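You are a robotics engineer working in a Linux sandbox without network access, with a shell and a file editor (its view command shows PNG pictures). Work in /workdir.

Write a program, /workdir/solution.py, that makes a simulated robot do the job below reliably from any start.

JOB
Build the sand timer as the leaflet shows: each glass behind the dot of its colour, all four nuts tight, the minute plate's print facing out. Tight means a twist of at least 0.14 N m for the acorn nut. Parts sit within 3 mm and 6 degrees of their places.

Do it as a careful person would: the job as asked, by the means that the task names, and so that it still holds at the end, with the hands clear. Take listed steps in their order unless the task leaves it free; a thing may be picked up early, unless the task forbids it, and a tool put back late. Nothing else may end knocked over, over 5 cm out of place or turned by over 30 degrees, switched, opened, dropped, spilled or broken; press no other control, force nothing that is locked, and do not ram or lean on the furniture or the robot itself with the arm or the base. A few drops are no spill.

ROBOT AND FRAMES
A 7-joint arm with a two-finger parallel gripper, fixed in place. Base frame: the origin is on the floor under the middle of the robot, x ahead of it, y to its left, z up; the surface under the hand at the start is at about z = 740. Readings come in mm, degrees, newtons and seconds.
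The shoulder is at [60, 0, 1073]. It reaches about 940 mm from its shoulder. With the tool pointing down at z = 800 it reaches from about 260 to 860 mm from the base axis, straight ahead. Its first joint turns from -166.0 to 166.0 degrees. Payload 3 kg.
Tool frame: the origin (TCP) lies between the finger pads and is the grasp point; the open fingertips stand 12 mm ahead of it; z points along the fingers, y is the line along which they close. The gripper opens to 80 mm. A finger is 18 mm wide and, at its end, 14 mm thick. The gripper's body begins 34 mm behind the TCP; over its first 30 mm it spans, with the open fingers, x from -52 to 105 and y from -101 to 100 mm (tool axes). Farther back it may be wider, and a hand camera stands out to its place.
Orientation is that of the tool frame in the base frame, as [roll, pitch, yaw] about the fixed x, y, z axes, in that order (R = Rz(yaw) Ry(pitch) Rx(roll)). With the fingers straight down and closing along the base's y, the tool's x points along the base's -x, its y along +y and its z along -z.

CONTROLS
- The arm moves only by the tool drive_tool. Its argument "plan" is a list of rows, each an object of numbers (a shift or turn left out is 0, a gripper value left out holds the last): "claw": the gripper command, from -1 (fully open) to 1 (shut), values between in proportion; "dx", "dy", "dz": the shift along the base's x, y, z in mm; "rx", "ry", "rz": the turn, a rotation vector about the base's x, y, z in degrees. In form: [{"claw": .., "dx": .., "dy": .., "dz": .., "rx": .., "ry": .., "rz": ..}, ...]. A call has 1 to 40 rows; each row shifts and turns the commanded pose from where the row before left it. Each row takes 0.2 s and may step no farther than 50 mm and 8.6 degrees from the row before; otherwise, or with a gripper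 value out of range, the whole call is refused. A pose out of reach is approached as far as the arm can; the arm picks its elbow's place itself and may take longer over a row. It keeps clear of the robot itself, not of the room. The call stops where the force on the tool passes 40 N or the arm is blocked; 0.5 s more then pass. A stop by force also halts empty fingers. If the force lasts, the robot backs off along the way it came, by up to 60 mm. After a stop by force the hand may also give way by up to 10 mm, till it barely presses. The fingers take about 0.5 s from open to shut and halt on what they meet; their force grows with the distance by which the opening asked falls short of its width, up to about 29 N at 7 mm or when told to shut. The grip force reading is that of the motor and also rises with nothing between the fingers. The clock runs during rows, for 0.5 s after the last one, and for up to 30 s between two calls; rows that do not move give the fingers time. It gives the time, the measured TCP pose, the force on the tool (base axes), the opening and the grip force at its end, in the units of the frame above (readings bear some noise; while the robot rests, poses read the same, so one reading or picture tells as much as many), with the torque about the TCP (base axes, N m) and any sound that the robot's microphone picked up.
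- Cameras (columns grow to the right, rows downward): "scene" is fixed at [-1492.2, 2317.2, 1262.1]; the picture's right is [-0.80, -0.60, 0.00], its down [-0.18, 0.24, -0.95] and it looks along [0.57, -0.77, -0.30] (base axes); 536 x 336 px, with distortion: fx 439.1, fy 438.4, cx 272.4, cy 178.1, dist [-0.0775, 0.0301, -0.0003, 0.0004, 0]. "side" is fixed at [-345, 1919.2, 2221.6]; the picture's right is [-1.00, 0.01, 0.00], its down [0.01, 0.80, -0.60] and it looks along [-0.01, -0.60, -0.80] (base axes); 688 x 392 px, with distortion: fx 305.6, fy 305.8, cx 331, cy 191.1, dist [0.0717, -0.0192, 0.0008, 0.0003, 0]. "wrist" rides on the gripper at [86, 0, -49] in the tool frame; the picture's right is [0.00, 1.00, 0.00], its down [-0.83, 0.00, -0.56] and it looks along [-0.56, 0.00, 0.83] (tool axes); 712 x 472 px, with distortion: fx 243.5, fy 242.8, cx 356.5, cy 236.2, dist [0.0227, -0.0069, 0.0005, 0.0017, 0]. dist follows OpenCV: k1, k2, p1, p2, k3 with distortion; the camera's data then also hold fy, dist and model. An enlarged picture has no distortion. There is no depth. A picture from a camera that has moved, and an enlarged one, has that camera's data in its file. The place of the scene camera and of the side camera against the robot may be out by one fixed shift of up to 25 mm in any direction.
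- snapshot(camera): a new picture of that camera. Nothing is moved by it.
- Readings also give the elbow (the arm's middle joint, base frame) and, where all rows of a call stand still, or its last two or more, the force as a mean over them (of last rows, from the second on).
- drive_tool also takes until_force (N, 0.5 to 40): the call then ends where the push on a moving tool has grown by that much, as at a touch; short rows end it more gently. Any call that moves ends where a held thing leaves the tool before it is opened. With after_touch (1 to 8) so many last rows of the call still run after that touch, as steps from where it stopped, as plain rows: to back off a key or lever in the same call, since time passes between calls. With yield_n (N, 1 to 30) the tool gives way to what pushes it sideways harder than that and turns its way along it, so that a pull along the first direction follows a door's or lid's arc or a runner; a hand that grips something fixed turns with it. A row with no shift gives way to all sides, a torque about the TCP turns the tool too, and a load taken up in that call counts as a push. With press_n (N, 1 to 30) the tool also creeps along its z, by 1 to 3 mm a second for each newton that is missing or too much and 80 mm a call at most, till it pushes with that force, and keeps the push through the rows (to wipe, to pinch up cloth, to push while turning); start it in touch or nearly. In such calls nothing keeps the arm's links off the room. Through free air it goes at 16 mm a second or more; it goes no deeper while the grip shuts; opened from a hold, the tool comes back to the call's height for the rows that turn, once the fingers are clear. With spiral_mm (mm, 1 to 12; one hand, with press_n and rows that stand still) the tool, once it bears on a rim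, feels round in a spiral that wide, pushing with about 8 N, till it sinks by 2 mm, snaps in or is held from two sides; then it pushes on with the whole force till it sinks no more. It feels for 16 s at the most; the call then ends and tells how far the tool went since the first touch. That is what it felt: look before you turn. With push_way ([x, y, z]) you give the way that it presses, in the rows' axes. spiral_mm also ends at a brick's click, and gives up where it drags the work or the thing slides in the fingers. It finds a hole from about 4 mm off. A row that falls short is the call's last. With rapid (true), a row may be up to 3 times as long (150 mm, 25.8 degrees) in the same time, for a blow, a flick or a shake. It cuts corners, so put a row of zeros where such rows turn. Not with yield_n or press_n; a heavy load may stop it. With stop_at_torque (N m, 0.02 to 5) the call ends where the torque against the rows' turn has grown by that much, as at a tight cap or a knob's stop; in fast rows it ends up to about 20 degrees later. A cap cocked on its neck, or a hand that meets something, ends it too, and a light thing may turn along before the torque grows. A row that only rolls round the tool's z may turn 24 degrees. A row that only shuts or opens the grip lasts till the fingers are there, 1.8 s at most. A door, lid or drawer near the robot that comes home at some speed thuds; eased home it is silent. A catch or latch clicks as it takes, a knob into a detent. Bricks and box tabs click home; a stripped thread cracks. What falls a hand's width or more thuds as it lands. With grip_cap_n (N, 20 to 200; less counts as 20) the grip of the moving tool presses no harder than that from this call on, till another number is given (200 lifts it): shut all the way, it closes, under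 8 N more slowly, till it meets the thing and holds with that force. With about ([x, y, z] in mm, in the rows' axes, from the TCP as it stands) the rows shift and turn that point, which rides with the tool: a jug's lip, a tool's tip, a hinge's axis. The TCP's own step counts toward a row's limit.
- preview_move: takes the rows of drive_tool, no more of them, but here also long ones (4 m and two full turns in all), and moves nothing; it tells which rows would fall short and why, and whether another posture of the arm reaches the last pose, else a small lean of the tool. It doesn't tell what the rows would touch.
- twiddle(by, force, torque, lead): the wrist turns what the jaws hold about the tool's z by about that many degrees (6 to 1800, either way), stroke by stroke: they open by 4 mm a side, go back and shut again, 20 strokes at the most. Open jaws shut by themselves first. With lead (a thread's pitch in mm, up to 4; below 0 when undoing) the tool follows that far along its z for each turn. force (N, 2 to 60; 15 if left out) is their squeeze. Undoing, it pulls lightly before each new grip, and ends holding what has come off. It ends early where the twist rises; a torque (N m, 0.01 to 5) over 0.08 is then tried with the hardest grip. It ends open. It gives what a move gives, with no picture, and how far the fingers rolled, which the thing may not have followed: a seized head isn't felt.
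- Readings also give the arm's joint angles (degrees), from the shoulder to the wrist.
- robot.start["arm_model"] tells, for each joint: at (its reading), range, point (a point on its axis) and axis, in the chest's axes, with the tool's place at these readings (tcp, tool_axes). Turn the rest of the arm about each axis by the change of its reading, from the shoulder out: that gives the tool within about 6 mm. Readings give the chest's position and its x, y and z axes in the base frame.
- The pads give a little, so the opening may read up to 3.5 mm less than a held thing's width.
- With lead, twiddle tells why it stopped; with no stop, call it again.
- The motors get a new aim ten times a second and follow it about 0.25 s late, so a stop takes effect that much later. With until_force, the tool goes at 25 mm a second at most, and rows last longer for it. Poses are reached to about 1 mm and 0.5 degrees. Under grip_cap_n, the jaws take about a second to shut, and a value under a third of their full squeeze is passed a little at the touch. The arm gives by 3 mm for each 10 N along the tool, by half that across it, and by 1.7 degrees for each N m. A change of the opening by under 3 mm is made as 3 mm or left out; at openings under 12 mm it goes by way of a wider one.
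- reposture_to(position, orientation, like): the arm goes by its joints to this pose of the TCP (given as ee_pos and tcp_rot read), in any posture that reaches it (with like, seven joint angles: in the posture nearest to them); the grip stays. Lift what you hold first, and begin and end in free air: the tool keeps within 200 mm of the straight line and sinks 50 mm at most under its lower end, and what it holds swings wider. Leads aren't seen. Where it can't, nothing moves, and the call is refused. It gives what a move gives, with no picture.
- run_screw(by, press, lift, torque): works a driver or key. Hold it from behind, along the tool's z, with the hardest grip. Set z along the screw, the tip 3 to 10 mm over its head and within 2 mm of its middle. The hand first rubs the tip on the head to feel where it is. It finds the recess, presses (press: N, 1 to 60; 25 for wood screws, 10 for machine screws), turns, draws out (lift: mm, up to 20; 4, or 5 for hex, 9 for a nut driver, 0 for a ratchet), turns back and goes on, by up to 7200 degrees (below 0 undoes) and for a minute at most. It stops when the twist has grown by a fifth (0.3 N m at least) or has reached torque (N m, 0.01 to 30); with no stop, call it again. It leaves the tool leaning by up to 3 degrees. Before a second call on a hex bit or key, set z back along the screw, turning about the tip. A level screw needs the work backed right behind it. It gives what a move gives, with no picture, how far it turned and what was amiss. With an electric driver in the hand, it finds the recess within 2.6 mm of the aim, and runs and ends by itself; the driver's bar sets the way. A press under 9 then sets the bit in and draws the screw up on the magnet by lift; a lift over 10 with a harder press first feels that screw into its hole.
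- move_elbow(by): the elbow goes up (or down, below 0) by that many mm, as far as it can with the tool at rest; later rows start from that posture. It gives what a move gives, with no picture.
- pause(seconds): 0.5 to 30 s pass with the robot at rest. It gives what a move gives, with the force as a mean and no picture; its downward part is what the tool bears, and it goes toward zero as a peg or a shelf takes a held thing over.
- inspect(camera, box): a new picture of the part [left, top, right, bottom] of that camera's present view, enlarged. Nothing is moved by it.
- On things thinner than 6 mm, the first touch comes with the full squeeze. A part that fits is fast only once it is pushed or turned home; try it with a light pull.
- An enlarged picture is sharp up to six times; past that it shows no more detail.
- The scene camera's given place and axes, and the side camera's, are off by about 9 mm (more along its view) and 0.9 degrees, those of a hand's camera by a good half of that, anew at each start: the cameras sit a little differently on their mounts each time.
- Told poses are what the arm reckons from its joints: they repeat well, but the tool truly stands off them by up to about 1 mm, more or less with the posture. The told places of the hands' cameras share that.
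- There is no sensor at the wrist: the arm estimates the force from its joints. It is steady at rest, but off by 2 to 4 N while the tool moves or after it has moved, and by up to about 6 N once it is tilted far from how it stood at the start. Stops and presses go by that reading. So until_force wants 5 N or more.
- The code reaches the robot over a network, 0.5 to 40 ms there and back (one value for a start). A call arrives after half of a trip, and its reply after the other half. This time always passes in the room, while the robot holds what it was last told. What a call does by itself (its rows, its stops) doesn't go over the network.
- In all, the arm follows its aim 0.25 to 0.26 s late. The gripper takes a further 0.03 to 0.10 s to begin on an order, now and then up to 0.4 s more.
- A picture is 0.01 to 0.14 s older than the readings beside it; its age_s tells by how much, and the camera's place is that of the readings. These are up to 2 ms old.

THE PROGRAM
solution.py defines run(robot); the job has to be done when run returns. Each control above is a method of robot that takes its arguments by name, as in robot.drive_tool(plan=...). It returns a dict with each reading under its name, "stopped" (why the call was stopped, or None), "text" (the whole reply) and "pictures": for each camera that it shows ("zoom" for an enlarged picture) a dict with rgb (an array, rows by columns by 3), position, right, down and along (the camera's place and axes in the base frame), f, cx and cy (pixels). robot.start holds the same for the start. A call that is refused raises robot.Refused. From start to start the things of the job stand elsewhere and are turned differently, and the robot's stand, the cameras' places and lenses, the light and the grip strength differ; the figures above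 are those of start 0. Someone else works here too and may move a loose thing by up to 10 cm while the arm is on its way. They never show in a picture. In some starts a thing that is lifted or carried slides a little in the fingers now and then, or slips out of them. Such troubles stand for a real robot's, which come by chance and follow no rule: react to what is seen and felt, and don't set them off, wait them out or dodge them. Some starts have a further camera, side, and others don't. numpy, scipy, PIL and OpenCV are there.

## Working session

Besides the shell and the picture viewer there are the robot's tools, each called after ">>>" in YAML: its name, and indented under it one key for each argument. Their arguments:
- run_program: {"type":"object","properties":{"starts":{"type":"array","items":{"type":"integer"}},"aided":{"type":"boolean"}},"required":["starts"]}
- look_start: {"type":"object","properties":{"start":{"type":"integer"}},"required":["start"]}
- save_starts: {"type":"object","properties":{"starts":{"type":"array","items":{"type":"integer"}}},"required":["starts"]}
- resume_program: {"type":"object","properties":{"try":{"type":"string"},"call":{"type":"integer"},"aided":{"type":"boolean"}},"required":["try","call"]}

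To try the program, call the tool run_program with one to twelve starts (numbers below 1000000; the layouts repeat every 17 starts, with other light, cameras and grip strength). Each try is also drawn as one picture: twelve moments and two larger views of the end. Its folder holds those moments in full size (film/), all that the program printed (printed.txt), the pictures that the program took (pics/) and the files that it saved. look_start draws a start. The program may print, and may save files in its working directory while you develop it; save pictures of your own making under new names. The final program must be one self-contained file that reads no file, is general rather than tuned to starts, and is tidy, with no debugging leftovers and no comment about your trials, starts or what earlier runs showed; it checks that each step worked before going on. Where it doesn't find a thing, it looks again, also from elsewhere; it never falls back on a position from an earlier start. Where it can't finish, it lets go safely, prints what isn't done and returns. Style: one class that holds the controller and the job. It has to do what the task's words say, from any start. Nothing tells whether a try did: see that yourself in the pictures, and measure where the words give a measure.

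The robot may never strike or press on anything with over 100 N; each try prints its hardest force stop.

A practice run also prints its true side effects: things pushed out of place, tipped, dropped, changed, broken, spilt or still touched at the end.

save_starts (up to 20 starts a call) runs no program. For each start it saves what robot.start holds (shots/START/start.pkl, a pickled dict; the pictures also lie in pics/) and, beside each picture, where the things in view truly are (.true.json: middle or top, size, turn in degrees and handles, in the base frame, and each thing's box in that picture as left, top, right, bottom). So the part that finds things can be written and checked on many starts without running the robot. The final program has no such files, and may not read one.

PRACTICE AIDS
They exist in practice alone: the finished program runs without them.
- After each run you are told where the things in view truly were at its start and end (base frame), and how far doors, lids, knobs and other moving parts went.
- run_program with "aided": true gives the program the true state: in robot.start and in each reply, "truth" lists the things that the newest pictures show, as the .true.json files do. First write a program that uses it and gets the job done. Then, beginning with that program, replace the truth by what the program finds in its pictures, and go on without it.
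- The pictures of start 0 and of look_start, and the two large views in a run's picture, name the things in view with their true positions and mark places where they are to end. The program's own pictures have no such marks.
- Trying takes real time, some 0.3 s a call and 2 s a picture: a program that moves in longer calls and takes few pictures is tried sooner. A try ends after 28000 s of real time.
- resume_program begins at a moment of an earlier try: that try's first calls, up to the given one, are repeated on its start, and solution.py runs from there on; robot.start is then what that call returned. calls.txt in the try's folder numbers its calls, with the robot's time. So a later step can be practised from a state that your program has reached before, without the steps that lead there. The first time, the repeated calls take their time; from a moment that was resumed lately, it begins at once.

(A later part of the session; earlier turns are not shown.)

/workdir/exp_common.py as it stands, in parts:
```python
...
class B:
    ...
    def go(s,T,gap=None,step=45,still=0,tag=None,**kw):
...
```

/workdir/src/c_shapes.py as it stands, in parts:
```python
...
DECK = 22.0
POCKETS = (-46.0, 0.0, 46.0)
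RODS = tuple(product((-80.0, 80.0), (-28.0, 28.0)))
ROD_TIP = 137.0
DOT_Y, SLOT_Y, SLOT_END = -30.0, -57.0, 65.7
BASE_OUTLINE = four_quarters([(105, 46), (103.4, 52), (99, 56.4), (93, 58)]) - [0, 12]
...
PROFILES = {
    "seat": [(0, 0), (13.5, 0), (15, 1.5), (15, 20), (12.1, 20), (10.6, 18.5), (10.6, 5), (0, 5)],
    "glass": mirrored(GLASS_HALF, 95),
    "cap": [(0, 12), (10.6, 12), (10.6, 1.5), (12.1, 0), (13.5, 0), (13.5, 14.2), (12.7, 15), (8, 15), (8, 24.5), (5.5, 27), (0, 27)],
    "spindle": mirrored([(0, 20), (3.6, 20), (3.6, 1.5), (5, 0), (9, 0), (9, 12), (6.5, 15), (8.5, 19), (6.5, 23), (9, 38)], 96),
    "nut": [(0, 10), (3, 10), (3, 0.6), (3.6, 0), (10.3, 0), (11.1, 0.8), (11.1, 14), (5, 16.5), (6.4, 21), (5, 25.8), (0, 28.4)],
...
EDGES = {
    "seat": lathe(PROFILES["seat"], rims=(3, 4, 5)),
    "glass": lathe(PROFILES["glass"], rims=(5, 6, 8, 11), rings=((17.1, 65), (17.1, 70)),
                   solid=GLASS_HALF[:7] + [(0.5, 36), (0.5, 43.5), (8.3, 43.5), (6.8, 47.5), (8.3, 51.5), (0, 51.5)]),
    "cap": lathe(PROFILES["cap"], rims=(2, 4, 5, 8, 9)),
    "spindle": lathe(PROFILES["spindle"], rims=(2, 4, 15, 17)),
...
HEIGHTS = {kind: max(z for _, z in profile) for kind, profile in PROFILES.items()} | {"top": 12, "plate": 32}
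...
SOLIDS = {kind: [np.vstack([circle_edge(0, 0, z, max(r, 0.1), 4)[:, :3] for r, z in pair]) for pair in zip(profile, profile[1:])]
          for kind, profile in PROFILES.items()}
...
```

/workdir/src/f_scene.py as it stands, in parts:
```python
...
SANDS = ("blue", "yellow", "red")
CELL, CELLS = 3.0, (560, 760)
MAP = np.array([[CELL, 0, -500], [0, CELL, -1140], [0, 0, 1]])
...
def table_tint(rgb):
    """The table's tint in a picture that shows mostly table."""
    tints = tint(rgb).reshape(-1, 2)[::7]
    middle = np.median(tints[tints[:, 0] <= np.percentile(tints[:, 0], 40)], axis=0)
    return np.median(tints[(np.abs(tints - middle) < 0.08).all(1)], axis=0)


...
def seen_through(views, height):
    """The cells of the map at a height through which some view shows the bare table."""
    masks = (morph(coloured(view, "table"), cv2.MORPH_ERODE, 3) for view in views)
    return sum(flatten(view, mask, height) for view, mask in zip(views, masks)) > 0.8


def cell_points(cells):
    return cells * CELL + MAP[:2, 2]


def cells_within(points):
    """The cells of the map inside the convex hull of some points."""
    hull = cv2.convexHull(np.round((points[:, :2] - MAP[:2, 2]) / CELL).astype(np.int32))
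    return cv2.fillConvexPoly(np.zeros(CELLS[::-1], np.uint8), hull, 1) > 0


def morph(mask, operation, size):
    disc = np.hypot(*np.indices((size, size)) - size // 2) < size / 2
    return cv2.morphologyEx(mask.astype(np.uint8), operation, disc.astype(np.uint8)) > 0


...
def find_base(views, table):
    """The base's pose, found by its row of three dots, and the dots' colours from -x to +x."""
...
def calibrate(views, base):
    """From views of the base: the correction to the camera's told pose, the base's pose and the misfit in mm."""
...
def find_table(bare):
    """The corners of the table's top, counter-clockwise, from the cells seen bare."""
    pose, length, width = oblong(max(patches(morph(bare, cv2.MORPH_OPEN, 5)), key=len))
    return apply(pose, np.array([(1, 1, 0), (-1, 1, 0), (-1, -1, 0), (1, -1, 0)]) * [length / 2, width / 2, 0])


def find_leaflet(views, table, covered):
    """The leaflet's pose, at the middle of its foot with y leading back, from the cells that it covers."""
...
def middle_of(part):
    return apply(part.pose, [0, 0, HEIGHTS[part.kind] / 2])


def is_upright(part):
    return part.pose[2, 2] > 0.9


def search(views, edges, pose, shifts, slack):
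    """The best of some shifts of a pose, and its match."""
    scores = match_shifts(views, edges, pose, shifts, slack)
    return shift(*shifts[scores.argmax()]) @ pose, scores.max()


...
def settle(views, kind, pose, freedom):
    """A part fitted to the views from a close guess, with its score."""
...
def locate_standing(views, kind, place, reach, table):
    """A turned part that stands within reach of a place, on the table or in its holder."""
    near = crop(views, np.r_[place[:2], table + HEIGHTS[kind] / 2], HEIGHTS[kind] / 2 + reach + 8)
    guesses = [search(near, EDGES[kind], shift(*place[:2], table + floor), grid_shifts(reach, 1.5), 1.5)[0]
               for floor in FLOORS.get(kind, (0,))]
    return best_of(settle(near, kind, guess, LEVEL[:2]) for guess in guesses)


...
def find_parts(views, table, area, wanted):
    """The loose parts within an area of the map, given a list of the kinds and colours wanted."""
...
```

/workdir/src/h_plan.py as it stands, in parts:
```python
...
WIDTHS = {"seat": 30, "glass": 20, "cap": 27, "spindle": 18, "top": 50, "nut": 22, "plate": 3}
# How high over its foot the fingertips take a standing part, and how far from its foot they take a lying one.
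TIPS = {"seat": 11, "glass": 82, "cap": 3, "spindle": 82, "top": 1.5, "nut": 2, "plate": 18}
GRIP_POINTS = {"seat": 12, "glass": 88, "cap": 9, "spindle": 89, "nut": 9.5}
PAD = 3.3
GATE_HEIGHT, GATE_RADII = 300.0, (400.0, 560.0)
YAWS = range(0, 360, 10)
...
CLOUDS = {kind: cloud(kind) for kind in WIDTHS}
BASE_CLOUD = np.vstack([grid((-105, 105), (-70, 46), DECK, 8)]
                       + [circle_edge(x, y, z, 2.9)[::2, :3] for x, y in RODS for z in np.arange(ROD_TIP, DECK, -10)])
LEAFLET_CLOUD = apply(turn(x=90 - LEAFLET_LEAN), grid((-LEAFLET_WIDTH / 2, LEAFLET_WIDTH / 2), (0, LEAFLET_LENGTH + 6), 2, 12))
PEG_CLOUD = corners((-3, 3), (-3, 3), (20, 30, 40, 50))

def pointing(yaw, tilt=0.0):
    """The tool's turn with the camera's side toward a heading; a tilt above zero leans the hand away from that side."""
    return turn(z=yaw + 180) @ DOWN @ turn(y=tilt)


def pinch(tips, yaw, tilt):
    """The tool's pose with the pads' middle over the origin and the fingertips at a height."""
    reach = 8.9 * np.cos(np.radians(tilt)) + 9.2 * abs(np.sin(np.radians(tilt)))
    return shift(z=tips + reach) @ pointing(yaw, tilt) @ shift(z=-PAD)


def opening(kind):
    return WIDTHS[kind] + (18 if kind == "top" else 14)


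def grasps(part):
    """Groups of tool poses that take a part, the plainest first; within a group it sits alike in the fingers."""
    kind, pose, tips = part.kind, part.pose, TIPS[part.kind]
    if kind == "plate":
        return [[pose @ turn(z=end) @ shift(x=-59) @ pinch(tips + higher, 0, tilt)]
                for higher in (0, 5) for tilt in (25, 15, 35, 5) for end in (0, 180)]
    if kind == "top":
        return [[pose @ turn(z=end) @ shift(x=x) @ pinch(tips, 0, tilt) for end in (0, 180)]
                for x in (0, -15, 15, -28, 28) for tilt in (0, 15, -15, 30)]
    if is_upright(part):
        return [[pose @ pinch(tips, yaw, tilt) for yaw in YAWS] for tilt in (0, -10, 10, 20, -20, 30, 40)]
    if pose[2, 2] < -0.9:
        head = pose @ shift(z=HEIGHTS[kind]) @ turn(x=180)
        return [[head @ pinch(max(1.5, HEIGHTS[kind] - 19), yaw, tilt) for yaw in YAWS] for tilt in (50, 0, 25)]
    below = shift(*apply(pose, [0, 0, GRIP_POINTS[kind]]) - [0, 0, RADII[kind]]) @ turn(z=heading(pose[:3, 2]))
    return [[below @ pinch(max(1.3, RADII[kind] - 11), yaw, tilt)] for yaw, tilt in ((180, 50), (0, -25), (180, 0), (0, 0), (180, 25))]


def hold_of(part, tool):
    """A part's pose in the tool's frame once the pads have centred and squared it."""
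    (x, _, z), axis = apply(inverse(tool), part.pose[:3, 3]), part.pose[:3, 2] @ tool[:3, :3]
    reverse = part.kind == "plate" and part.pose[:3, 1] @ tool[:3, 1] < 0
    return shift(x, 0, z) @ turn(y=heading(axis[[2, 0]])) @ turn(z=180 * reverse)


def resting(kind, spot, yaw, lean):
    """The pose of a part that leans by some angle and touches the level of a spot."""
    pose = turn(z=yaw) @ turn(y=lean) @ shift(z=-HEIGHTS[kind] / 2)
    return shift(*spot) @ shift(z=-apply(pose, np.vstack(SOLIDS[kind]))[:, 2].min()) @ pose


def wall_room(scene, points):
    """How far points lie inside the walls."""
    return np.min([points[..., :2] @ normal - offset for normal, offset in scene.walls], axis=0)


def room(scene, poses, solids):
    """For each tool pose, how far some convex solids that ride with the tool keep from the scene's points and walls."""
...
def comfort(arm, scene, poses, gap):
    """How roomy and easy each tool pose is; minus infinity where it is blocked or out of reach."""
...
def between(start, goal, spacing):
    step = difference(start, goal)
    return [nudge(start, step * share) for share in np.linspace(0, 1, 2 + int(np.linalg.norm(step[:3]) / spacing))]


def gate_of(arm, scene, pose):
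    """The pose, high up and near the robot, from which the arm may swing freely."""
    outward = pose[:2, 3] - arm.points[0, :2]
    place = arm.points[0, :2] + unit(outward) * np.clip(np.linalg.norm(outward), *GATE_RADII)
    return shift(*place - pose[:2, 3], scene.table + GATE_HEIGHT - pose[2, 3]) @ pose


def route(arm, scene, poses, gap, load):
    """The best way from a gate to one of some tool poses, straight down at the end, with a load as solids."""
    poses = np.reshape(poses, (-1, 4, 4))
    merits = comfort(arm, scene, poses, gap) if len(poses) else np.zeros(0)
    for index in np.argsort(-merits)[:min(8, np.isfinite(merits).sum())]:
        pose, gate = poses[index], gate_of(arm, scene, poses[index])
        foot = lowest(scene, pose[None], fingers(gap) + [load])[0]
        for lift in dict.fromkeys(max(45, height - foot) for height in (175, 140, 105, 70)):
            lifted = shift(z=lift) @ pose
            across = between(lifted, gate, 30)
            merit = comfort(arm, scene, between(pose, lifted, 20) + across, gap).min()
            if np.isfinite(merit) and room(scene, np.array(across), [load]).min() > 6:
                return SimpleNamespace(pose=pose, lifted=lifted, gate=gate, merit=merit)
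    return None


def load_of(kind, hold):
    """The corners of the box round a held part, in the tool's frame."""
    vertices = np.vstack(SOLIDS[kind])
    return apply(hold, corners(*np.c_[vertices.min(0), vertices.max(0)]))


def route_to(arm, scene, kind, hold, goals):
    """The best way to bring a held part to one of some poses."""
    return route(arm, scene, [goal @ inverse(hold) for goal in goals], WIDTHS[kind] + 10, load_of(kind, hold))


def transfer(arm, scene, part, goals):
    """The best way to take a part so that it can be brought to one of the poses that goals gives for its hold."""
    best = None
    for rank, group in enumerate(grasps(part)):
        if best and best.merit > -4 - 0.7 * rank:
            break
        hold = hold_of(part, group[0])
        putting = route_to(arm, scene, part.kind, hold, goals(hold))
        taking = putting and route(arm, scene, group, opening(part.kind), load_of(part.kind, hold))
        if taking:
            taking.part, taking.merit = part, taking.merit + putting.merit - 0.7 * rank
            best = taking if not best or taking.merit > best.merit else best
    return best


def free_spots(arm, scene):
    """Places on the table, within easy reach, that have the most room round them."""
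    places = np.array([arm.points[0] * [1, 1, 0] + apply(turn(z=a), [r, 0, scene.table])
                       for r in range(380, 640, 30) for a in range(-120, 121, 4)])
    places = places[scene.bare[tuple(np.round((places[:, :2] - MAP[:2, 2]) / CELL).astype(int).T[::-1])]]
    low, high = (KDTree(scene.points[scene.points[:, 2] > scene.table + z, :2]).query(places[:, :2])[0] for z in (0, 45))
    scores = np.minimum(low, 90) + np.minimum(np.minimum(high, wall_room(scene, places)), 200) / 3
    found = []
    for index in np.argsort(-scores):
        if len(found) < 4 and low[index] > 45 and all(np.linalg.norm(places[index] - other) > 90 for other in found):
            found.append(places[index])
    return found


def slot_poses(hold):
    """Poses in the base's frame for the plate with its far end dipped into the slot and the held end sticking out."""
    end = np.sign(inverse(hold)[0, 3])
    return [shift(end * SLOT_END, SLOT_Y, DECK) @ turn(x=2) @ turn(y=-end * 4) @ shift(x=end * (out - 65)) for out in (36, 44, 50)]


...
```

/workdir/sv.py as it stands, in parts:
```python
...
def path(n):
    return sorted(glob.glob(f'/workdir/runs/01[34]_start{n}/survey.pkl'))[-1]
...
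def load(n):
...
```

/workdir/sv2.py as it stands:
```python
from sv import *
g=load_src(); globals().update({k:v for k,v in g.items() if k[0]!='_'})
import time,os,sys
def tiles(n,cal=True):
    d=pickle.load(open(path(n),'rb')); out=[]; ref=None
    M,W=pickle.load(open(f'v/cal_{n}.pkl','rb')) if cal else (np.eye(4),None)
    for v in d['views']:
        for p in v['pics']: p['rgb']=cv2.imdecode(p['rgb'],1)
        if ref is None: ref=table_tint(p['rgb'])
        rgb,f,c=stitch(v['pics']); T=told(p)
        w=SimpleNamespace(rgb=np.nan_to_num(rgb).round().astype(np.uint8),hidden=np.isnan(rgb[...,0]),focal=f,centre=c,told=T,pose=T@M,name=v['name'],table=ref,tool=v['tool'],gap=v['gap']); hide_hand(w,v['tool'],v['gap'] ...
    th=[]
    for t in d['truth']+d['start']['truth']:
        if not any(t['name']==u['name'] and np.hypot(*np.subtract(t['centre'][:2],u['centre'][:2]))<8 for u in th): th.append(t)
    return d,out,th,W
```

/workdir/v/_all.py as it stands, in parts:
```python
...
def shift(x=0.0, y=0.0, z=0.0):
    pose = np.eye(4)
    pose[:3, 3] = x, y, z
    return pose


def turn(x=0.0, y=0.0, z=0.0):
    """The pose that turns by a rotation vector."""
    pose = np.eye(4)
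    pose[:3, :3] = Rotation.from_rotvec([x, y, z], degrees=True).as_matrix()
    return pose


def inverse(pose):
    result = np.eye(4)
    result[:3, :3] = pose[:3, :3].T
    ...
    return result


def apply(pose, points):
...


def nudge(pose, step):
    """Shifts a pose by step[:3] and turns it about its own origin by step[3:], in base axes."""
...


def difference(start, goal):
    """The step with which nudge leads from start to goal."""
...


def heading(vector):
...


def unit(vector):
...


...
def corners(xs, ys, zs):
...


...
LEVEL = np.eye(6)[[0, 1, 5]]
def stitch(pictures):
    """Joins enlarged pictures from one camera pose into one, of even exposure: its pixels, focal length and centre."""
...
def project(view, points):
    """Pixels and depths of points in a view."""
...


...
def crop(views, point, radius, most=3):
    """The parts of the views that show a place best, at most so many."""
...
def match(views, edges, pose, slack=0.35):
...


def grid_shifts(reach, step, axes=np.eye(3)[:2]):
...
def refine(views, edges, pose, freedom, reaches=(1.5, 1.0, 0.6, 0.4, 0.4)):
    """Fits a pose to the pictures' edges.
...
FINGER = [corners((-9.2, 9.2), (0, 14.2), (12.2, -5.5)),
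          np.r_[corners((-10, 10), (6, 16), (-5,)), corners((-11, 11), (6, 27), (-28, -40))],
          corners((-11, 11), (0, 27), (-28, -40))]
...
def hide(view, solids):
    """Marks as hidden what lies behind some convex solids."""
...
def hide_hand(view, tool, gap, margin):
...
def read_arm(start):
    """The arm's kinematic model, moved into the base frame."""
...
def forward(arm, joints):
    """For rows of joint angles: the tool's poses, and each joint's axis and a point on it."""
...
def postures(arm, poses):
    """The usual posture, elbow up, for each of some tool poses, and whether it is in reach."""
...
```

View /workdir/v/a.png

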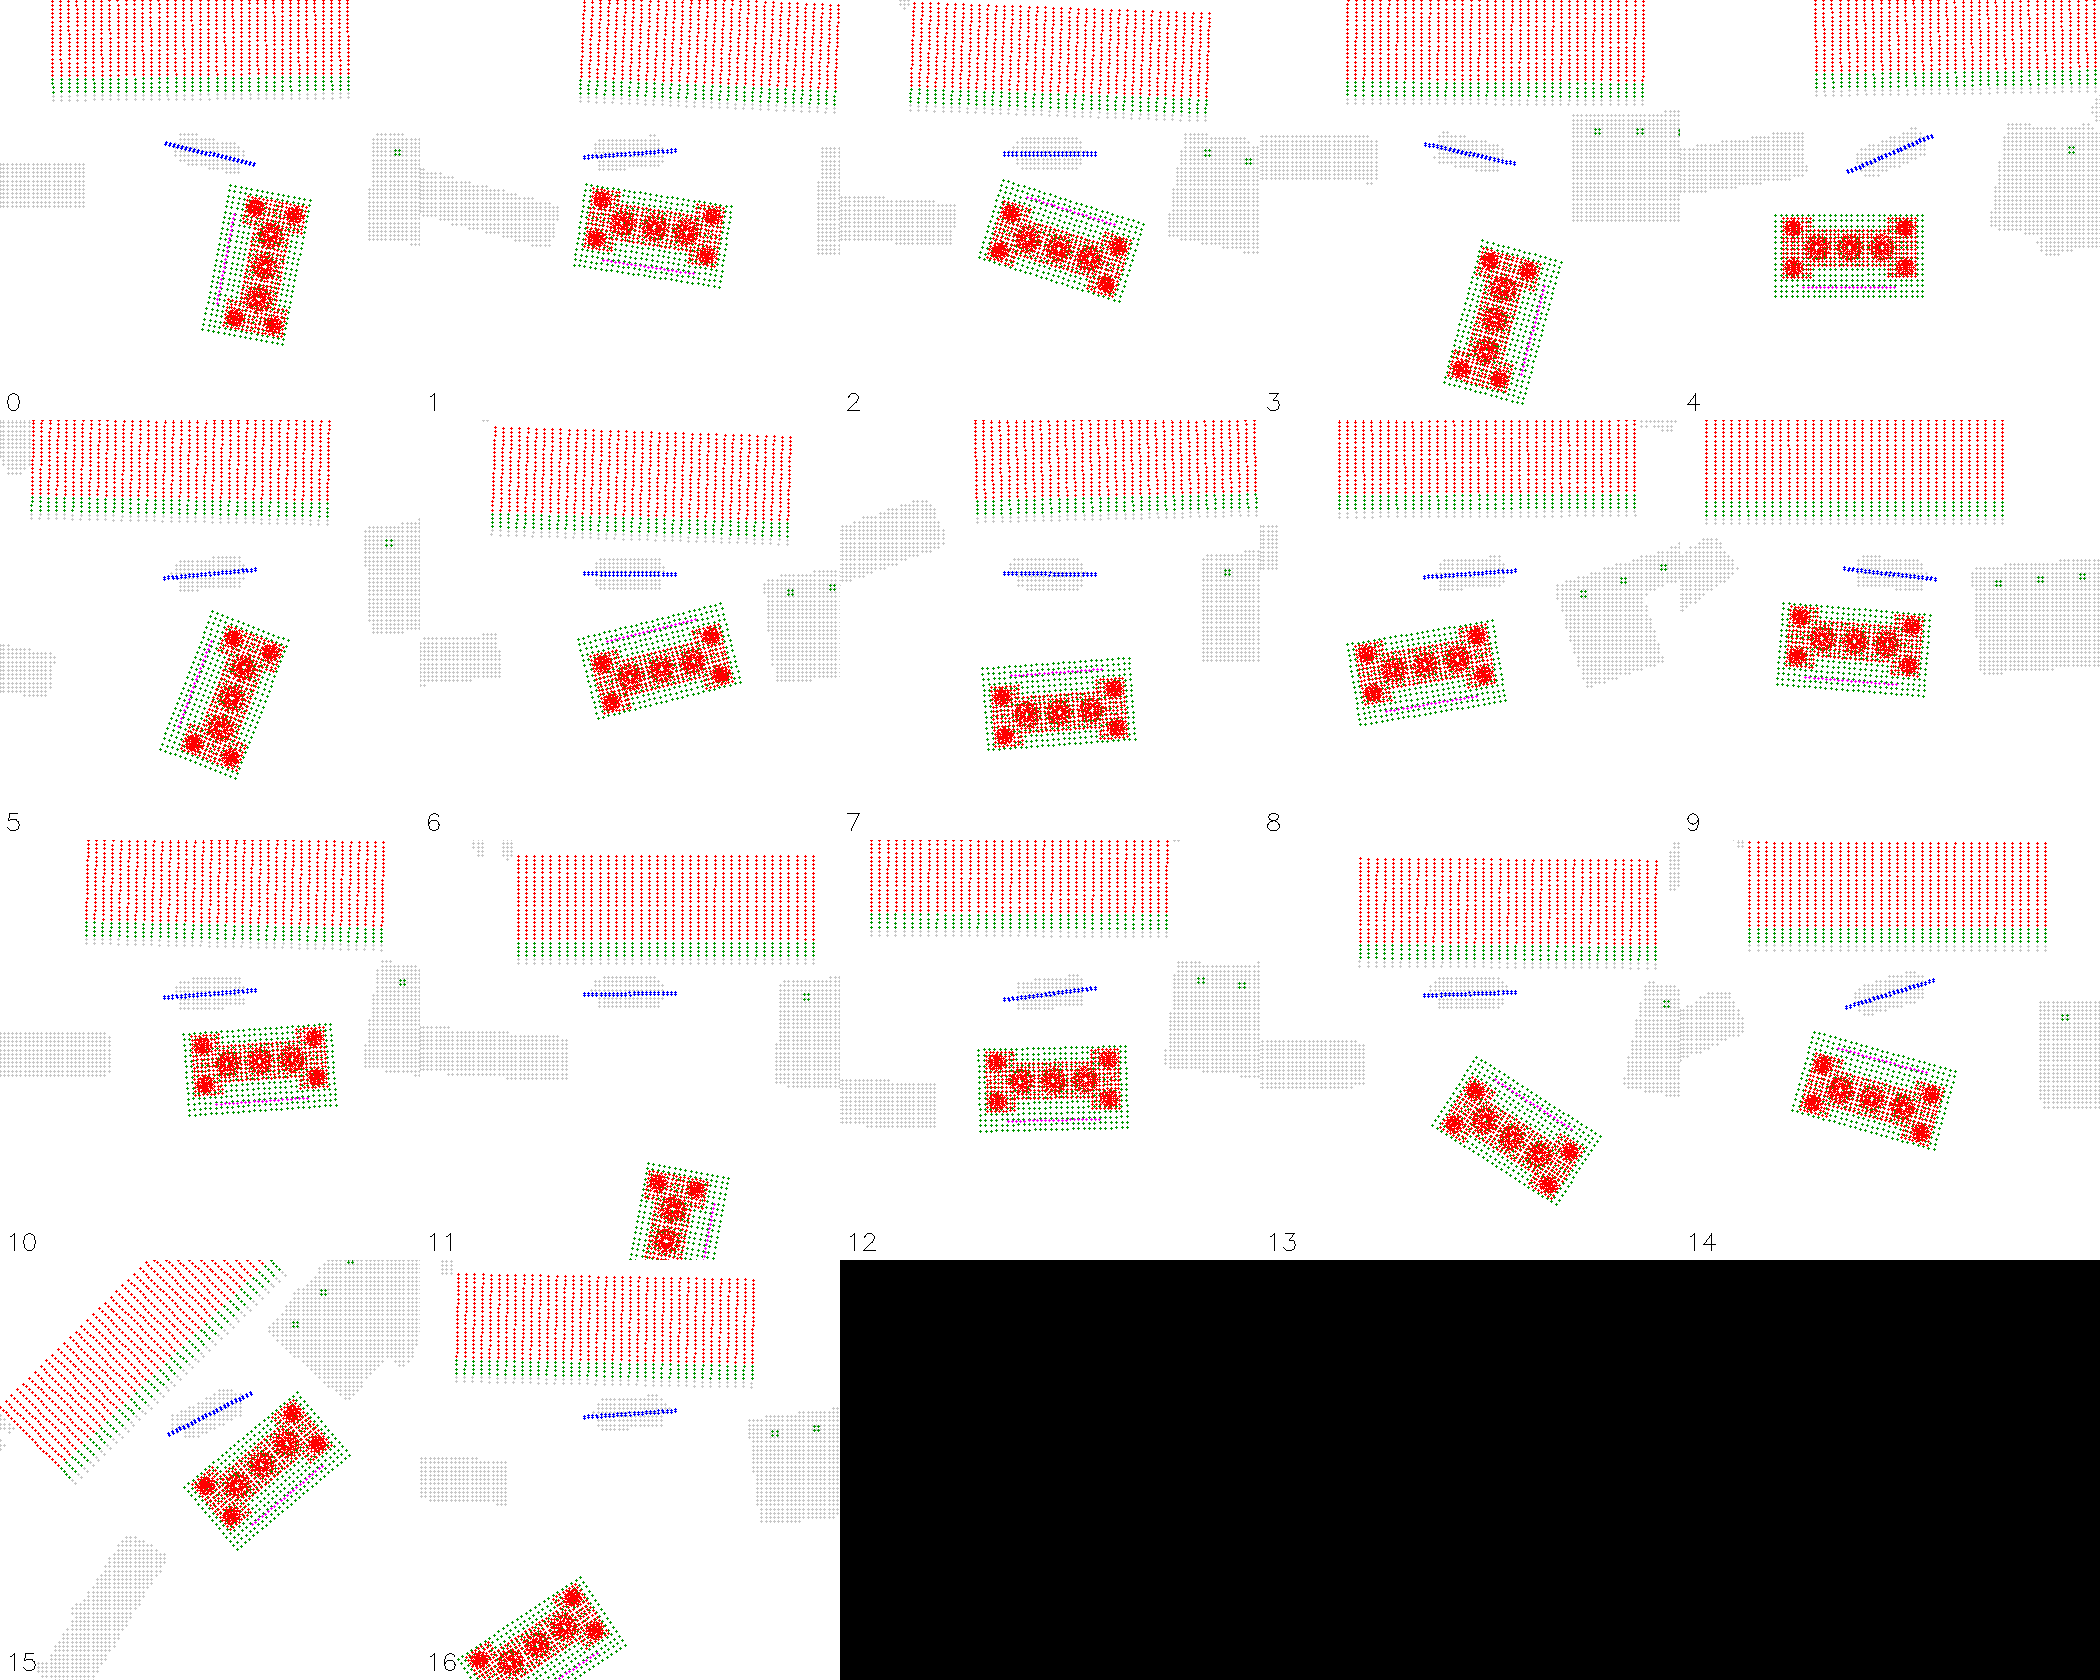

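```bash
cd /workdir && python - <<'EOF'
p='src/h_plan.py'; s=open(p).read()
s=s.replace('''        return [[pose @ turn(z=end) @ shift(x=-59) @ pinch(tips + higher, 0, tilt)]
                for higher in (0, 5) for tilt in (25, 15, 35, 5) for end in (0, 180)]''','''        return [[pose @ turn(z=end) @ shift(z=5) @ turn(x=side * roll) @ shift(x=-59) @ pinch(tips - 5, 0, tilt)]
                for roll in (0, 5, 9, 13) for tilt in (25, 15, 35) for end in (0, 180) for side in (-1, 1)[:2 if roll else 1]]''')
s=s.replace('"plate": 18}','"plate": 20}')
s=s.replace('''    return WIDTHS[kind] + (18 if kind == "top" else 14)''','''    return WIDTHS[kind] + (20 if kind in ("top", "plate") else 14)''')
a=s.index('def transfer('); b=s.index('def free_spots')
s=s[:a]+'''def transfer(arm, scene, part, goals):
    """The best way to take a part so that it can be brought to one of the poses that goals gives for its hold."""
    best, groups = None, grasps(part)
    for rank, group in enumerate(groups):
        cost, hold = 6 * rank / len(groups), hold_of(part, group[0])
        if best and best.merit > -4 - cost:
            break
        taking = route(arm, scene, group, opening(part.kind), load_of(part.kind, hold))
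        putting = taking and route_to(arm, scene, part.kind, hold, goals(hold))
        if putting:
            taking.part, taking.merit = part, taking.merit + putting.merit - cost
            best = taking if not best or taking.merit > best.merit else best
    return best


'''+s[b:]
a=s.index('def free_spots'); b=s.index('def slot_poses')
s=s[:a]+'''def free_spots(arm, scene, radius):
    """Places on the table, within easy reach and clear for some radius, that have the most room round them."""
    places = np.array([arm.points[0] * [1, 1, 0] + apply(turn(z=a), [r, 0, scene.table])
                       for r in range(380, 700, 30) for a in range(-120, 121, 4)])
    places = places[scene.area[tuple(np.round((places[:, :2] - MAP[:2, 2]) / CELL).astype(int).T[::-1])]]
    low, high = (KDTree(scene.points[scene.points[:, 2] > scene.table + z, :2]).query(places[:, :2])[0] for z in (0, 45))
    scores = np.minimum(low, radius + 50) + np.minimum(np.minimum(high, wall_room(scene, places)), 200) / 3
    found = []
    for index in np.argsort(-scores):
        if len(found) < 5 and low[index] > radius and all(np.linalg.norm(places[index] - other) > 90 for other in found):
            found.append(places[index])
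    return found


def rests(arm, scene, kind):
    """Lists of poses in which to leave a part on the table, the best first: upright, about to stand up, and lying."""
    spots = free_spots(arm, scene, {"top": 115, "plate": 85}.get(kind, 45))
    for leans in ((0,), (-15, 15))[:2 if HEIGHTS[kind] < 50 else 1]:
        yield [resting(kind, spot, yaw, lean) for spot in spots for yaw in range(0, 360, 30) for lean in leans]
    if kind in GRIP_POINTS and spots:
        poses = [resting(kind, spot, yaw, lean) for spot in spots for yaw in range(0, 360, 20) for lean in (-90, 90)]
        merits = comfort(arm, scene, [grasps(SimpleNamespace(kind=kind, pose=pose))[0][0] for pose in poses], opening(kind))
        yield [pose for pose, merit in zip(poses, merits) if merit > merits.max() - 3]
        yield [resting(kind, spot, yaw, lean) for spot in spots for yaw in range(0, 360, 30) for lean in (-105, 105)]


'''+s[b:]
a=s.index('def slot_poses')
s=s[:a]+'''def plate_in_slot(end, out, pitch=None):
    """The plate's pose on the base with one end so far out over the slot's rim and the other sunk into the slot."""
    pitch = np.degrees(np.arcsin(SLOT_DEPTH / (130 - out))) if pitch is None else pitch
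    return shift(end * SLOT_END, SLOT_Y, DECK) @ turn(y=-end * pitch) @ shift(x=end * (out - 65))


def push_poses(end, x):
    """Tool poses on the base with the outside of a wide open finger in the slot's line at x, facing the middle."""
    return [shift(x + end * 54.2, SLOT_Y) @ pinch(37, yaw, tilt) for yaw, tilt in ((90, 20), (90, 30), (90, 14), (-90, -20), (-90, -14))]
'''
open(p,'w').write(s)
p='src/c_shapes.py'; s=open(p).read()
s=s.replace("DOT_Y, SLOT_Y, SLOT_END = -30.0, -57.0, 65.7","DOT_Y, SLOT_Y, SLOT_END, SLOT_DEPTH = -30.0, -57.0, 65.7, 8.0")
open(p,'w').write(s)
p='src/f_scene.py'; s=open(p).read()
s+='''

def relocate(view, part, reach, table):
    """A loose part as a view shows it, within reach of where it was."""
    if part.kind in PROFILES and is_upright(part) and part.pose[2, 3] < table + 10:
        return locate_standing([view], part.kind, part.pose[:3, 3], reach, table)
    edges, turns = EDGES[part.kind], (-3, 0, 3) if part.kind in ("top", "plate") else (-16, -8, 0, 8, 16)
    guesses = [search([view], edges, nudge(part.pose, [0, 0, 0, 0, 0, a]), grid_shifts(reach, 1.5), 1.5) for a in turns]
    freedom = np.eye(6) if part.kind == "top" else LEVEL * [[1], [1], [3]]
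    return settle([view], part.kind, max(guesses, key=lambda entry: entry[1])[0], freedom)


def find_fixtures(covered, parts, table):
    """Points over the low things that are no loose parts: the racks, the plate's block and whatever else is there."""
    for part in parts:
        if part.pose[2, 3] < table + {"top": 17, "plate": 0}.get(part.kind, 3) or not is_upright(part):
            covered = covered & ~morph(cells_within(apply(part.pose, np.vstack(SOLIDS[part.kind]))), cv2.MORPH_DILATE, 5)
    points = cell_points(2 * np.argwhere(morph(covered, cv2.MORPH_OPEN, 5)[::2, ::2])[:, ::-1])
    return np.c_[points, np.full(len(points), table + 16)]


def find_walls(outline):
    """The table's edges other than the one toward the robot, as inward normals and offsets: walls may stand there."""
    normals = unit(np.roll(outline, -1, 0) - outline)[:, 1::-1] * [-1, 1]
    return sorted(zip(normals, (normals * outline[:, :2]).sum(1)), key=lambda wall: wall[1])[:3]
'''
open(p,'w').write(s)
EOF
cat > src/i_job.py <<'EOF'


# ---------------------------------------------------------------- the job

TABLE = 740.0
NUT_TORQUE, NUT_PITCH, NUT_START = 0.2, 1.0, 5.6
# The leaflet's steps: the kind of part, its colour, its foot's place on the base, and how far it slides in.
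STEPS = ([("seat", "wood", (x, 0, 14), 8) for x in POCKETS]
         + [("glass", None, (x, 0, 19.5), 14.5) for x in POCKETS]
         + [("cap", "steel", (x, 0, 102.5), 12) for x in POCKETS]
         + [("spindle", "wood", (x, y, DECK), ROD_TIP - DECK) for x, y in RODS]
         + [("top", "walnut", (0, 0, 118), 19)]
         + [("nut", "yellow", (x, y, 130), 1.5) for x, y in RODS]
         + [("plate", "ivory", (0, SLOT_Y, DECK - SLOT_DEPTH), 7)])
TRIAL_OFFSETS = (0, 0), (0, 0), (1.3, 0), (-1.3, 0), (0, 1.3), (0, -1.3)
TILES = [(x, y, x + 360, y + 240) for x in (0, 352) for y in (0, 232)]


def camera_pose(picture):
    pose = shift(*picture["position"])
    pose[:3, :3] = Rotation.from_matrix(np.c_[picture["right"], picture["down"], picture["along"]]).as_matrix()
    return pose


def rows_between(start, goal, step):
    change = difference(start, goal)
    count = int(np.ceil(max(np.linalg.norm(change[:3]) / step, np.linalg.norm(change[3:]) / 8, 1e-6)))
    return [dict(zip(("dx", "dy", "dz", "rx", "ry", "rz"), (change / count).tolist()))] * count


class TimerBuilder:
    """Controls the arm and its camera, keeps track of the table, and works through the leaflet.

    A step that goes wrong raises RuntimeError; the hand then backs out and the job goes on from what is known.
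    """

    def __init__(self, robot):
        self.robot, self.arm = robot, read_arm(robot.start)
        self.read(robot.start)
        self.aim, self.exit_height = self.tool, None
        picture = robot.start["pictures"]["wrist"]
        self.focal, self.centre = picture["f"], np.array([picture["cx"], picture["cy"]])
        self.size, self.tint = np.array(picture["rgb"].shape[1::-1]), table_tint(picture["rgb"])
        self.mount, self.correction = inverse(self.tool) @ camera_pose(picture), np.eye(4)
        self.table, self.bearing = TABLE, None
        self.base = self.leaflet = self.held = self.walls = self.area = self.fixtures = None
        self.surveyed, self.loose, self.pegs = False, [], []
        self.steps = [SimpleNamespace(kind=kind, colour=colour, pose=shift(*place), entry=entry, placed=False, done=False)
                      for kind, colour, place, entry in STEPS]

    # -------- moving

    def read(self, reading):
        self.reading, self.gap = reading, reading["finger_gap"]
        self.tool = shift(*reading["ee_pos"])
        self.tool[:3, :3] = Rotation.from_euler("xyz", reading["tcp_rot"], degrees=True).as_matrix()

    def command(self, control, goal, **arguments):
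        """Runs a control that is to end at a goal, and tells whether it got there."""
        self.read(control(**arguments))
        self.aim = self.tool if self.reading["stopped"] or goal is None else goal
        if self.held and self.gap < 1:
            kind, self.held, self.surveyed = self.held.kind, None, False
            raise RuntimeError(f"the {kind} has slipped out of the fingers")
        return not self.reading["stopped"]

    def drive(self, rows, goal, **options):
        for first in range(0, len(rows), 40):
            if not self.command(self.robot.drive_tool, goal, plan=rows[first:first + 40], **options):
                return False
        return True

    def move(self, *goals, step=45, gap=None):
        """Goes through free air to each goal in turn, in straight lines."""
        rows = [] if gap is None else [{"claw": 1 - gap / 40}]
        for start, goal in zip((self.aim,) + goals, goals):
            rows += rows_between(start, goal, step) + [{"dx": 0}]
        if not self.drive(rows, goals[-1]):
            raise RuntimeError(f"a move was stopped: {self.reading['stopped']}")

    def feel(self, goal, step=1.5, force=6):
        """Goes toward a goal till the tool touches something, and tells whether it did."""
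        return not self.drive(rows_between(self.aim, goal, step), goal, until_force=force)

    def grip(self, gap):
        self.drive([{"claw": 1 - gap / 40}], self.aim)

    def fly(self, goal, splits=2):
        """Swings the arm from one high pose to another."""
        joints = postures(self.arm, [goal])[0][0]
        turns = Rotation.from_matrix(goal[:3, :3]).as_euler("xyz", degrees=True)
        try:
            if not self.command(self.robot.reposture_to, goal, position=goal[:3, 3].tolist(),
                                orientation=turns.tolist(), like=joints.tolist()):
                raise RuntimeError(f"a swing was stopped: {self.reading['stopped']}")
        except self.robot.Refused:
            if not splits:
                raise
            halfway = forward(self.arm, (joints[None] + self.reading["joint angles"]) / 2)[0][0]
            self.fly(gate_of(self.arm, self.table, halfway), splits - 1)
            self.fly(goal, splits - 1)

    def enter(self, way, gap=None):
        """Goes by a way's gate to the pose straight over its end."""
        self.leave()
        self.fly(way.gate)
        self.exit_height = way.lifted[2, 3]
        self.move(way.lifted, gap=gap)

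    def leave(self):
        """Backs straight up out of the work, and on to its gate."""
        if self.exit_height is not None:
            lifted = shift(z=max(0, self.exit_height - self.aim[2, 3])) @ self.aim
            self.move(lifted, gate_of(self.arm, self.table, lifted))
            self.exit_height = None

    # -------- looking

    def view(self, boxes):
        pictures = [self.robot.inspect(camera="wrist", box=[int(v) for v in box])["pictures"]["zoom"] for box in boxes]
        rgb, focal, centre = stitch(pictures)
        view = SimpleNamespace(rgb=np.nan_to_num(rgb).round().astype(np.uint8), hidden=np.isnan(rgb[..., 0]), focal=focal,
                               centre=centre, pose=camera_pose(pictures[0]) @ self.correction, table=self.tint)
        hide_hand(view, self.tool, self.gap, 6 if self.base is None else 1)
        return view

    def look(self, points, margin):
        """An enlarged view of some points and what lies within a margin of them."""
        camera = SimpleNamespace(pose=self.tool @ self.mount @ self.correction, focal=self.focal, centre=self.centre)
        pixels = np.clip(project(camera, points[:, None] + margin * np.r_[np.eye(3), -np.eye(3)])[0].reshape(-1, 2), 0, self.size)
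        half = np.clip((np.ptp(pixels, axis=0) / self.size).max(), 1 / 6, 1) * self.size / 2
        middle = np.clip((pixels.min(0) + pixels.max(0)) / 2, half, self.size - half)
        return self.view([(*middle - half, *middle + half)])

    def hide_held(self, view):
        if self.held:
            hide(view, [apply(self.tool @ self.held.hold, solid) for solid in SOLIDS[self.held.kind]])
        return view

    def tour(self, stations, look):
        """What look gives at each of some high tool poses that is in reach."""
        self.leave()
        views = []
        for station, reached in zip(stations, postures(self.arm, stations)[1]):
            if reached:
                self.fly(station)
                self.move(station)
                views.append(self.hide_held(look()))
        return views

    def panorama(self, near, far):
        """Views of the table from stations at some angles to its middle, near the robot and far from it."""
        stations = ([turn(z=self.bearing + a) @ shift(420, 0, self.table + 310) @ pointing(180) for a in near]
                    + [turn(z=self.bearing + a) @ shift(660, 0, self.table + 260) @ pointing(0, 30) for a in far])
        return self.tour(stations, lambda: self.view(TILES))

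    def face_table(self):
        """Finds the heading in which the table lies."""
        views = [self.view([(0, 0, *self.size)])]
        for _ in range(2):
            places = cell_points(np.argwhere(seen_through(views, self.table))[:, ::-1])
            places = places[np.linalg.norm(places, axis=1) < 560]
            self.bearing = heading(unit(places).mean(0) if len(places) else self.tool[:2, 3])
            views += self.panorama([0], [])
        self.bearing = heading(-find_walls(find_table(seen_through(views, self.table)))[0][0] @ np.eye(2)) if False else self.bearing

    def calibrate_on_base(self, views):
        """Finds the base, and by it how the camera truly sits on the hand; the views are set right to suit."""
        base, colours = find_base(views, self.table)
        if base is None:
            raise RuntimeError("the base was not found")
        stations = [shift(*base[:2, 3], self.table + z) @ pointing(heading(base[:3, 3]) + yaw, tilt) @ shift(x=back)
                    for yaw, tilt, z, back in ((0, 25, 260, 0), (75, 10, 200, 20), (180, 0, 250, 70), (250, 15, 210, 10))]
        close = self.tour(stations, lambda: self.look(apply(base, BASE_CLOUD[BASE_CLOUD[:, 2] == DECK]), 8))
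        correction, base, misfit = calibrate(close + crop(views, base[:3, 3] + [0, 0, 50], 135, 6), base)
        if misfit > 2:
            raise RuntimeError("the views of the base do not agree")
        self.correction, self.base, self.table = correction, base, base[2, 3]
        for view in views:
            view.pose = view.pose @ correction
        for step, colour in zip([step for step in self.steps if step.kind == "glass"], colours):
            step.colour = colour

    def survey(self):
        """Looks over the whole table for the parts still wanted, and again from elsewhere if some are missing."""
        self.leave()
        if not self.held:
            self.grip(0)
        if self.bearing is None:
            self.face_table()
        play = np.random.uniform(-6, 6) if self.area is not None else 0
        views = self.panorama(np.array([-30, 0, 30]) + play, np.array([27, 0, -24]) + play)
        if self.base is None:
            self.calibrate_on_base(views)
        else:
            self.find_base_again(views)
        if not self.take_stock(views):
            self.take_stock(views + self.panorama([-15, 15], [40, 13, -12]))
        self.surveyed = True

    def take_stock(self, views):
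        """Maps the table from some views, and tells whether all parts were found."""
        bare = seen_through(views, self.table + 3)
        outline = find_table(bare)
        self.walls, self.area = find_walls(outline), morph(cells_within(outline), cv2.MORPH_ERODE, 15)
        leaflet = find_leaflet(views, self.table, self.area & ~bare)
        self.leaflet = self.leaflet if leaflet is None else leaflet
        if self.leaflet is not None:
            self.area &= ~cells_within(apply(self.leaflet, corners((-215, 215), (-3, 300), (0,))))
        area = self.area & ~cells_within(apply(self.base, BASE_CLOUD))
        wanted = [(step.kind, step.colour) for step in self.steps if not step.placed]
        if self.held:
            wanted.remove((self.held.kind, self.held.colour))
        self.loose = find_parts(views, self.table, area, wanted)
        self.pegs += [apply(part.pose, PEG_CLOUD) for part in self.loose
                      if part.kind == "spindle" and is_upright(part) and part.pose[2, 3] > self.table + 4]
        self.fixtures = find_fixtures(area & ~bare, self.loose, self.table)
        return len(self.loose) == len(wanted) and self.leaflet is not None

    def fit_base(self, views, guess, reach):
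        """The base's pose within reach of a guess and its match, leaving out what the fitted parts hide."""
        views = [SimpleNamespace(**vars(view)) for view in views]
        for view in views:
            hide(view, [apply(guess @ step.pose, solid) for step in self.steps if step.placed for solid in SOLIDS[step.kind]])
        guesses = [search(views, base_edges, guess @ turn(z=a), grid_shifts(reach, 1.5), 1.5) for a in (0, -2, 2, -4, 4)]
        pose = refine(views, base_edges, max(guesses, key=lambda entry: entry[1])[0], LEVEL, (2, 1.5, 1, 0.6, 0.4, 0.4))
        return pose, match(views, base_edges, pose, 0.5)

    def find_base_again(self, views):
        for guess in (self.base, None):
            guess = find_base(views, self.table)[0] if guess is None else guess
            if guess is not None:
                pose, score = self.fit_base(crop(views, guess[:3, 3], 135), guess, 12)
                if score > 0.55:
                    self.base = pose
                    return
        raise RuntimeError("the base was not found again")

    def sight_base(self, reach):
        """Sets the base's pose right from where the hand is."""
        view = self.hide_held(self.look(apply(self.base, BASE_CLOUD[BASE_CLOUD[:, 2] == DECK]), reach))
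        pose, score = self.fit_base([view], self.base, reach)
        if score < 0.5:
            self.surveyed = False
            raise RuntimeError("the base is not where it was")
        self.base = pose

    def sight(self, part, reach):
        """Sets a loose part's pose right from where the hand is."""
        found = relocate(self.look(apply(part.pose, CLOUDS[part.kind]), reach + 8), part, reach, self.table)
        if found.score < 0.5:
            self.surveyed = False
            raise RuntimeError(f"the {part.kind} is not where it was")
        part.pose = found.pose

    def sight_held(self):
        """Sets right how the held part sits in the fingers, where it has slid or swung."""
        kind, hold, edges = self.held.kind, self.held.hold, EDGES[self.held.kind]
        views = [self.look(apply(self.tool @ hold, CLOUDS[kind]), 10)]
        across, closing, along = self.tool[:3, :3].T
        freedom = np.array([[*across, 0, 0, 0], [*along, 0, 0, 0], [0, 0, 0, *closing], [*closing / 3, 0, 0, 0]])
        kept = match(views, edges, refine(views, edges, self.tool @ hold, freedom / 20, (0.8, 0.5)), 0.5)
        swings = [self.tool @ shift(z=PAD) @ turn(y=a) @ shift(z=-PAD) @ hold for a in range(-24, 25, 3)]
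        guesses = [search(views, edges, pose, grid_shifts(12, 1.5, np.array([across, along])), 1.5) for pose in swings]
        guesses.sort(key=lambda entry: -entry[1])
        poses = [refine(views, edges, pose, freedom) for pose, _ in guesses[:3]]
        pose = max(poses, key=lambda pose: match(views, edges, pose, 0.5))
        if match(views, edges, pose, 0.5) > kept + 0.15:
            self.held.hold = inverse(self.tool) @ pose

    # -------- planning

    def scene(self, without=(), timer=True):
        """What the hand has to keep clear of."""
        clouds = [self.fixtures, *self.pegs] + [apply(part.pose, CLOUDS[part.kind]) for part in self.loose
                                                if all(part is not other for other in without)]
        if self.leaflet is not None:
            clouds.append(apply(self.leaflet, LEAFLET_CLOUD))
        if timer:
            clouds.append(apply(self.base, BASE_CLOUD))
            clouds += [apply(self.base @ step.pose, CLOUDS[step.kind]) for step in self.steps if step.placed]
        points = np.vstack(clouds)
        return SimpleNamespace(points=points, tree=KDTree(points), walls=self.walls, table=self.table, area=self.area)

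    def due(self):
        """The steps that the leaflet allows next."""
        left = [step for step in self.steps if not step.done]
        return [step for step in left if step.kind == left[0].kind]

    def steps_for(self, part):
        return [step for step in self.due() if (step.kind, step.colour) == (part.kind, part.colour)]

    def goals(self, part, hold):
        """The poses on the base to which a part may be brought next, given how it is held."""
        steps = self.steps_for(part)
        if part.kind == "plate":
            end = np.sign(inverse(hold)[0, 3])
            lean = shift(0, SLOT_Y, DECK) @ turn(x=2) @ shift(0, -SLOT_Y, -DECK)
            return [self.base @ lean @ plate_in_slot(end, out, 4) for out in (36, 44, 50) if steps and self.push_way(end, out)]
        if part.kind == "nut":
            squared = np.abs(apply(hold, [[0, 0, 0], [0, 0, 28]]) - [[0, 0, 14], [0, 0, -14]]).max() < 2
            return [self.base @ shift(z=NUT_START) @ step.pose @ turn(z=a) for step in steps for a in YAWS if squared]
        return [self.base @ step.pose @ turn(z=a) for step in steps for a in ((0, 180) if part.kind == "top" else YAWS)]

    def push_way(self, end, out):
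        """The way to where a finger can push the plate home from so far out."""
        scene = self.scene()
        homes, starts = (self.base @ np.array(push_poses(end, end * x)) for x in (SLOT_END - 3, SLOT_END + out + 8))
        merits = comfort(self.arm, scene, homes, 80)
        return route(self.arm, scene, starts[merits > merits.max() - 4], 80, FINGER[0])

    def plan_fitting(self, part, without=()):
        return transfer(self.arm, self.scene([part, *without]), part, lambda hold: self.goals(part, hold))

    def plan_moving(self, part, without=()):
        """A way to take a part so that it can be left upright on a free spot, or at least nearer to upright."""
        scene = self.scene([part, *without])
        for poses in rests(self.arm, scene, part.kind):
            plan = transfer(self.arm, scene, part, lambda hold: poses)
            if plan or is_upright(part):
                return plan
        return None

    def wanted(self):
        return sorted(filter(self.steps_for, self.loose), key=lambda part: np.linalg.norm(part.pose[:2, 3]))

    def plan_next(self, without=()):
        """A way to take a part that is due: for its place on the base, or else for a spot from where it can go there."""
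        plans = [self.plan_fitting(part, without) for part in self.wanted() if is_upright(part)]
        if any(plans):
            return max(filter(None, plans), key=lambda plan: plan.merit)
        for part in self.wanted():
            spots = free_spots(self.arm, self.scene([part, *without]), 45) if part.kind != "plate" else []
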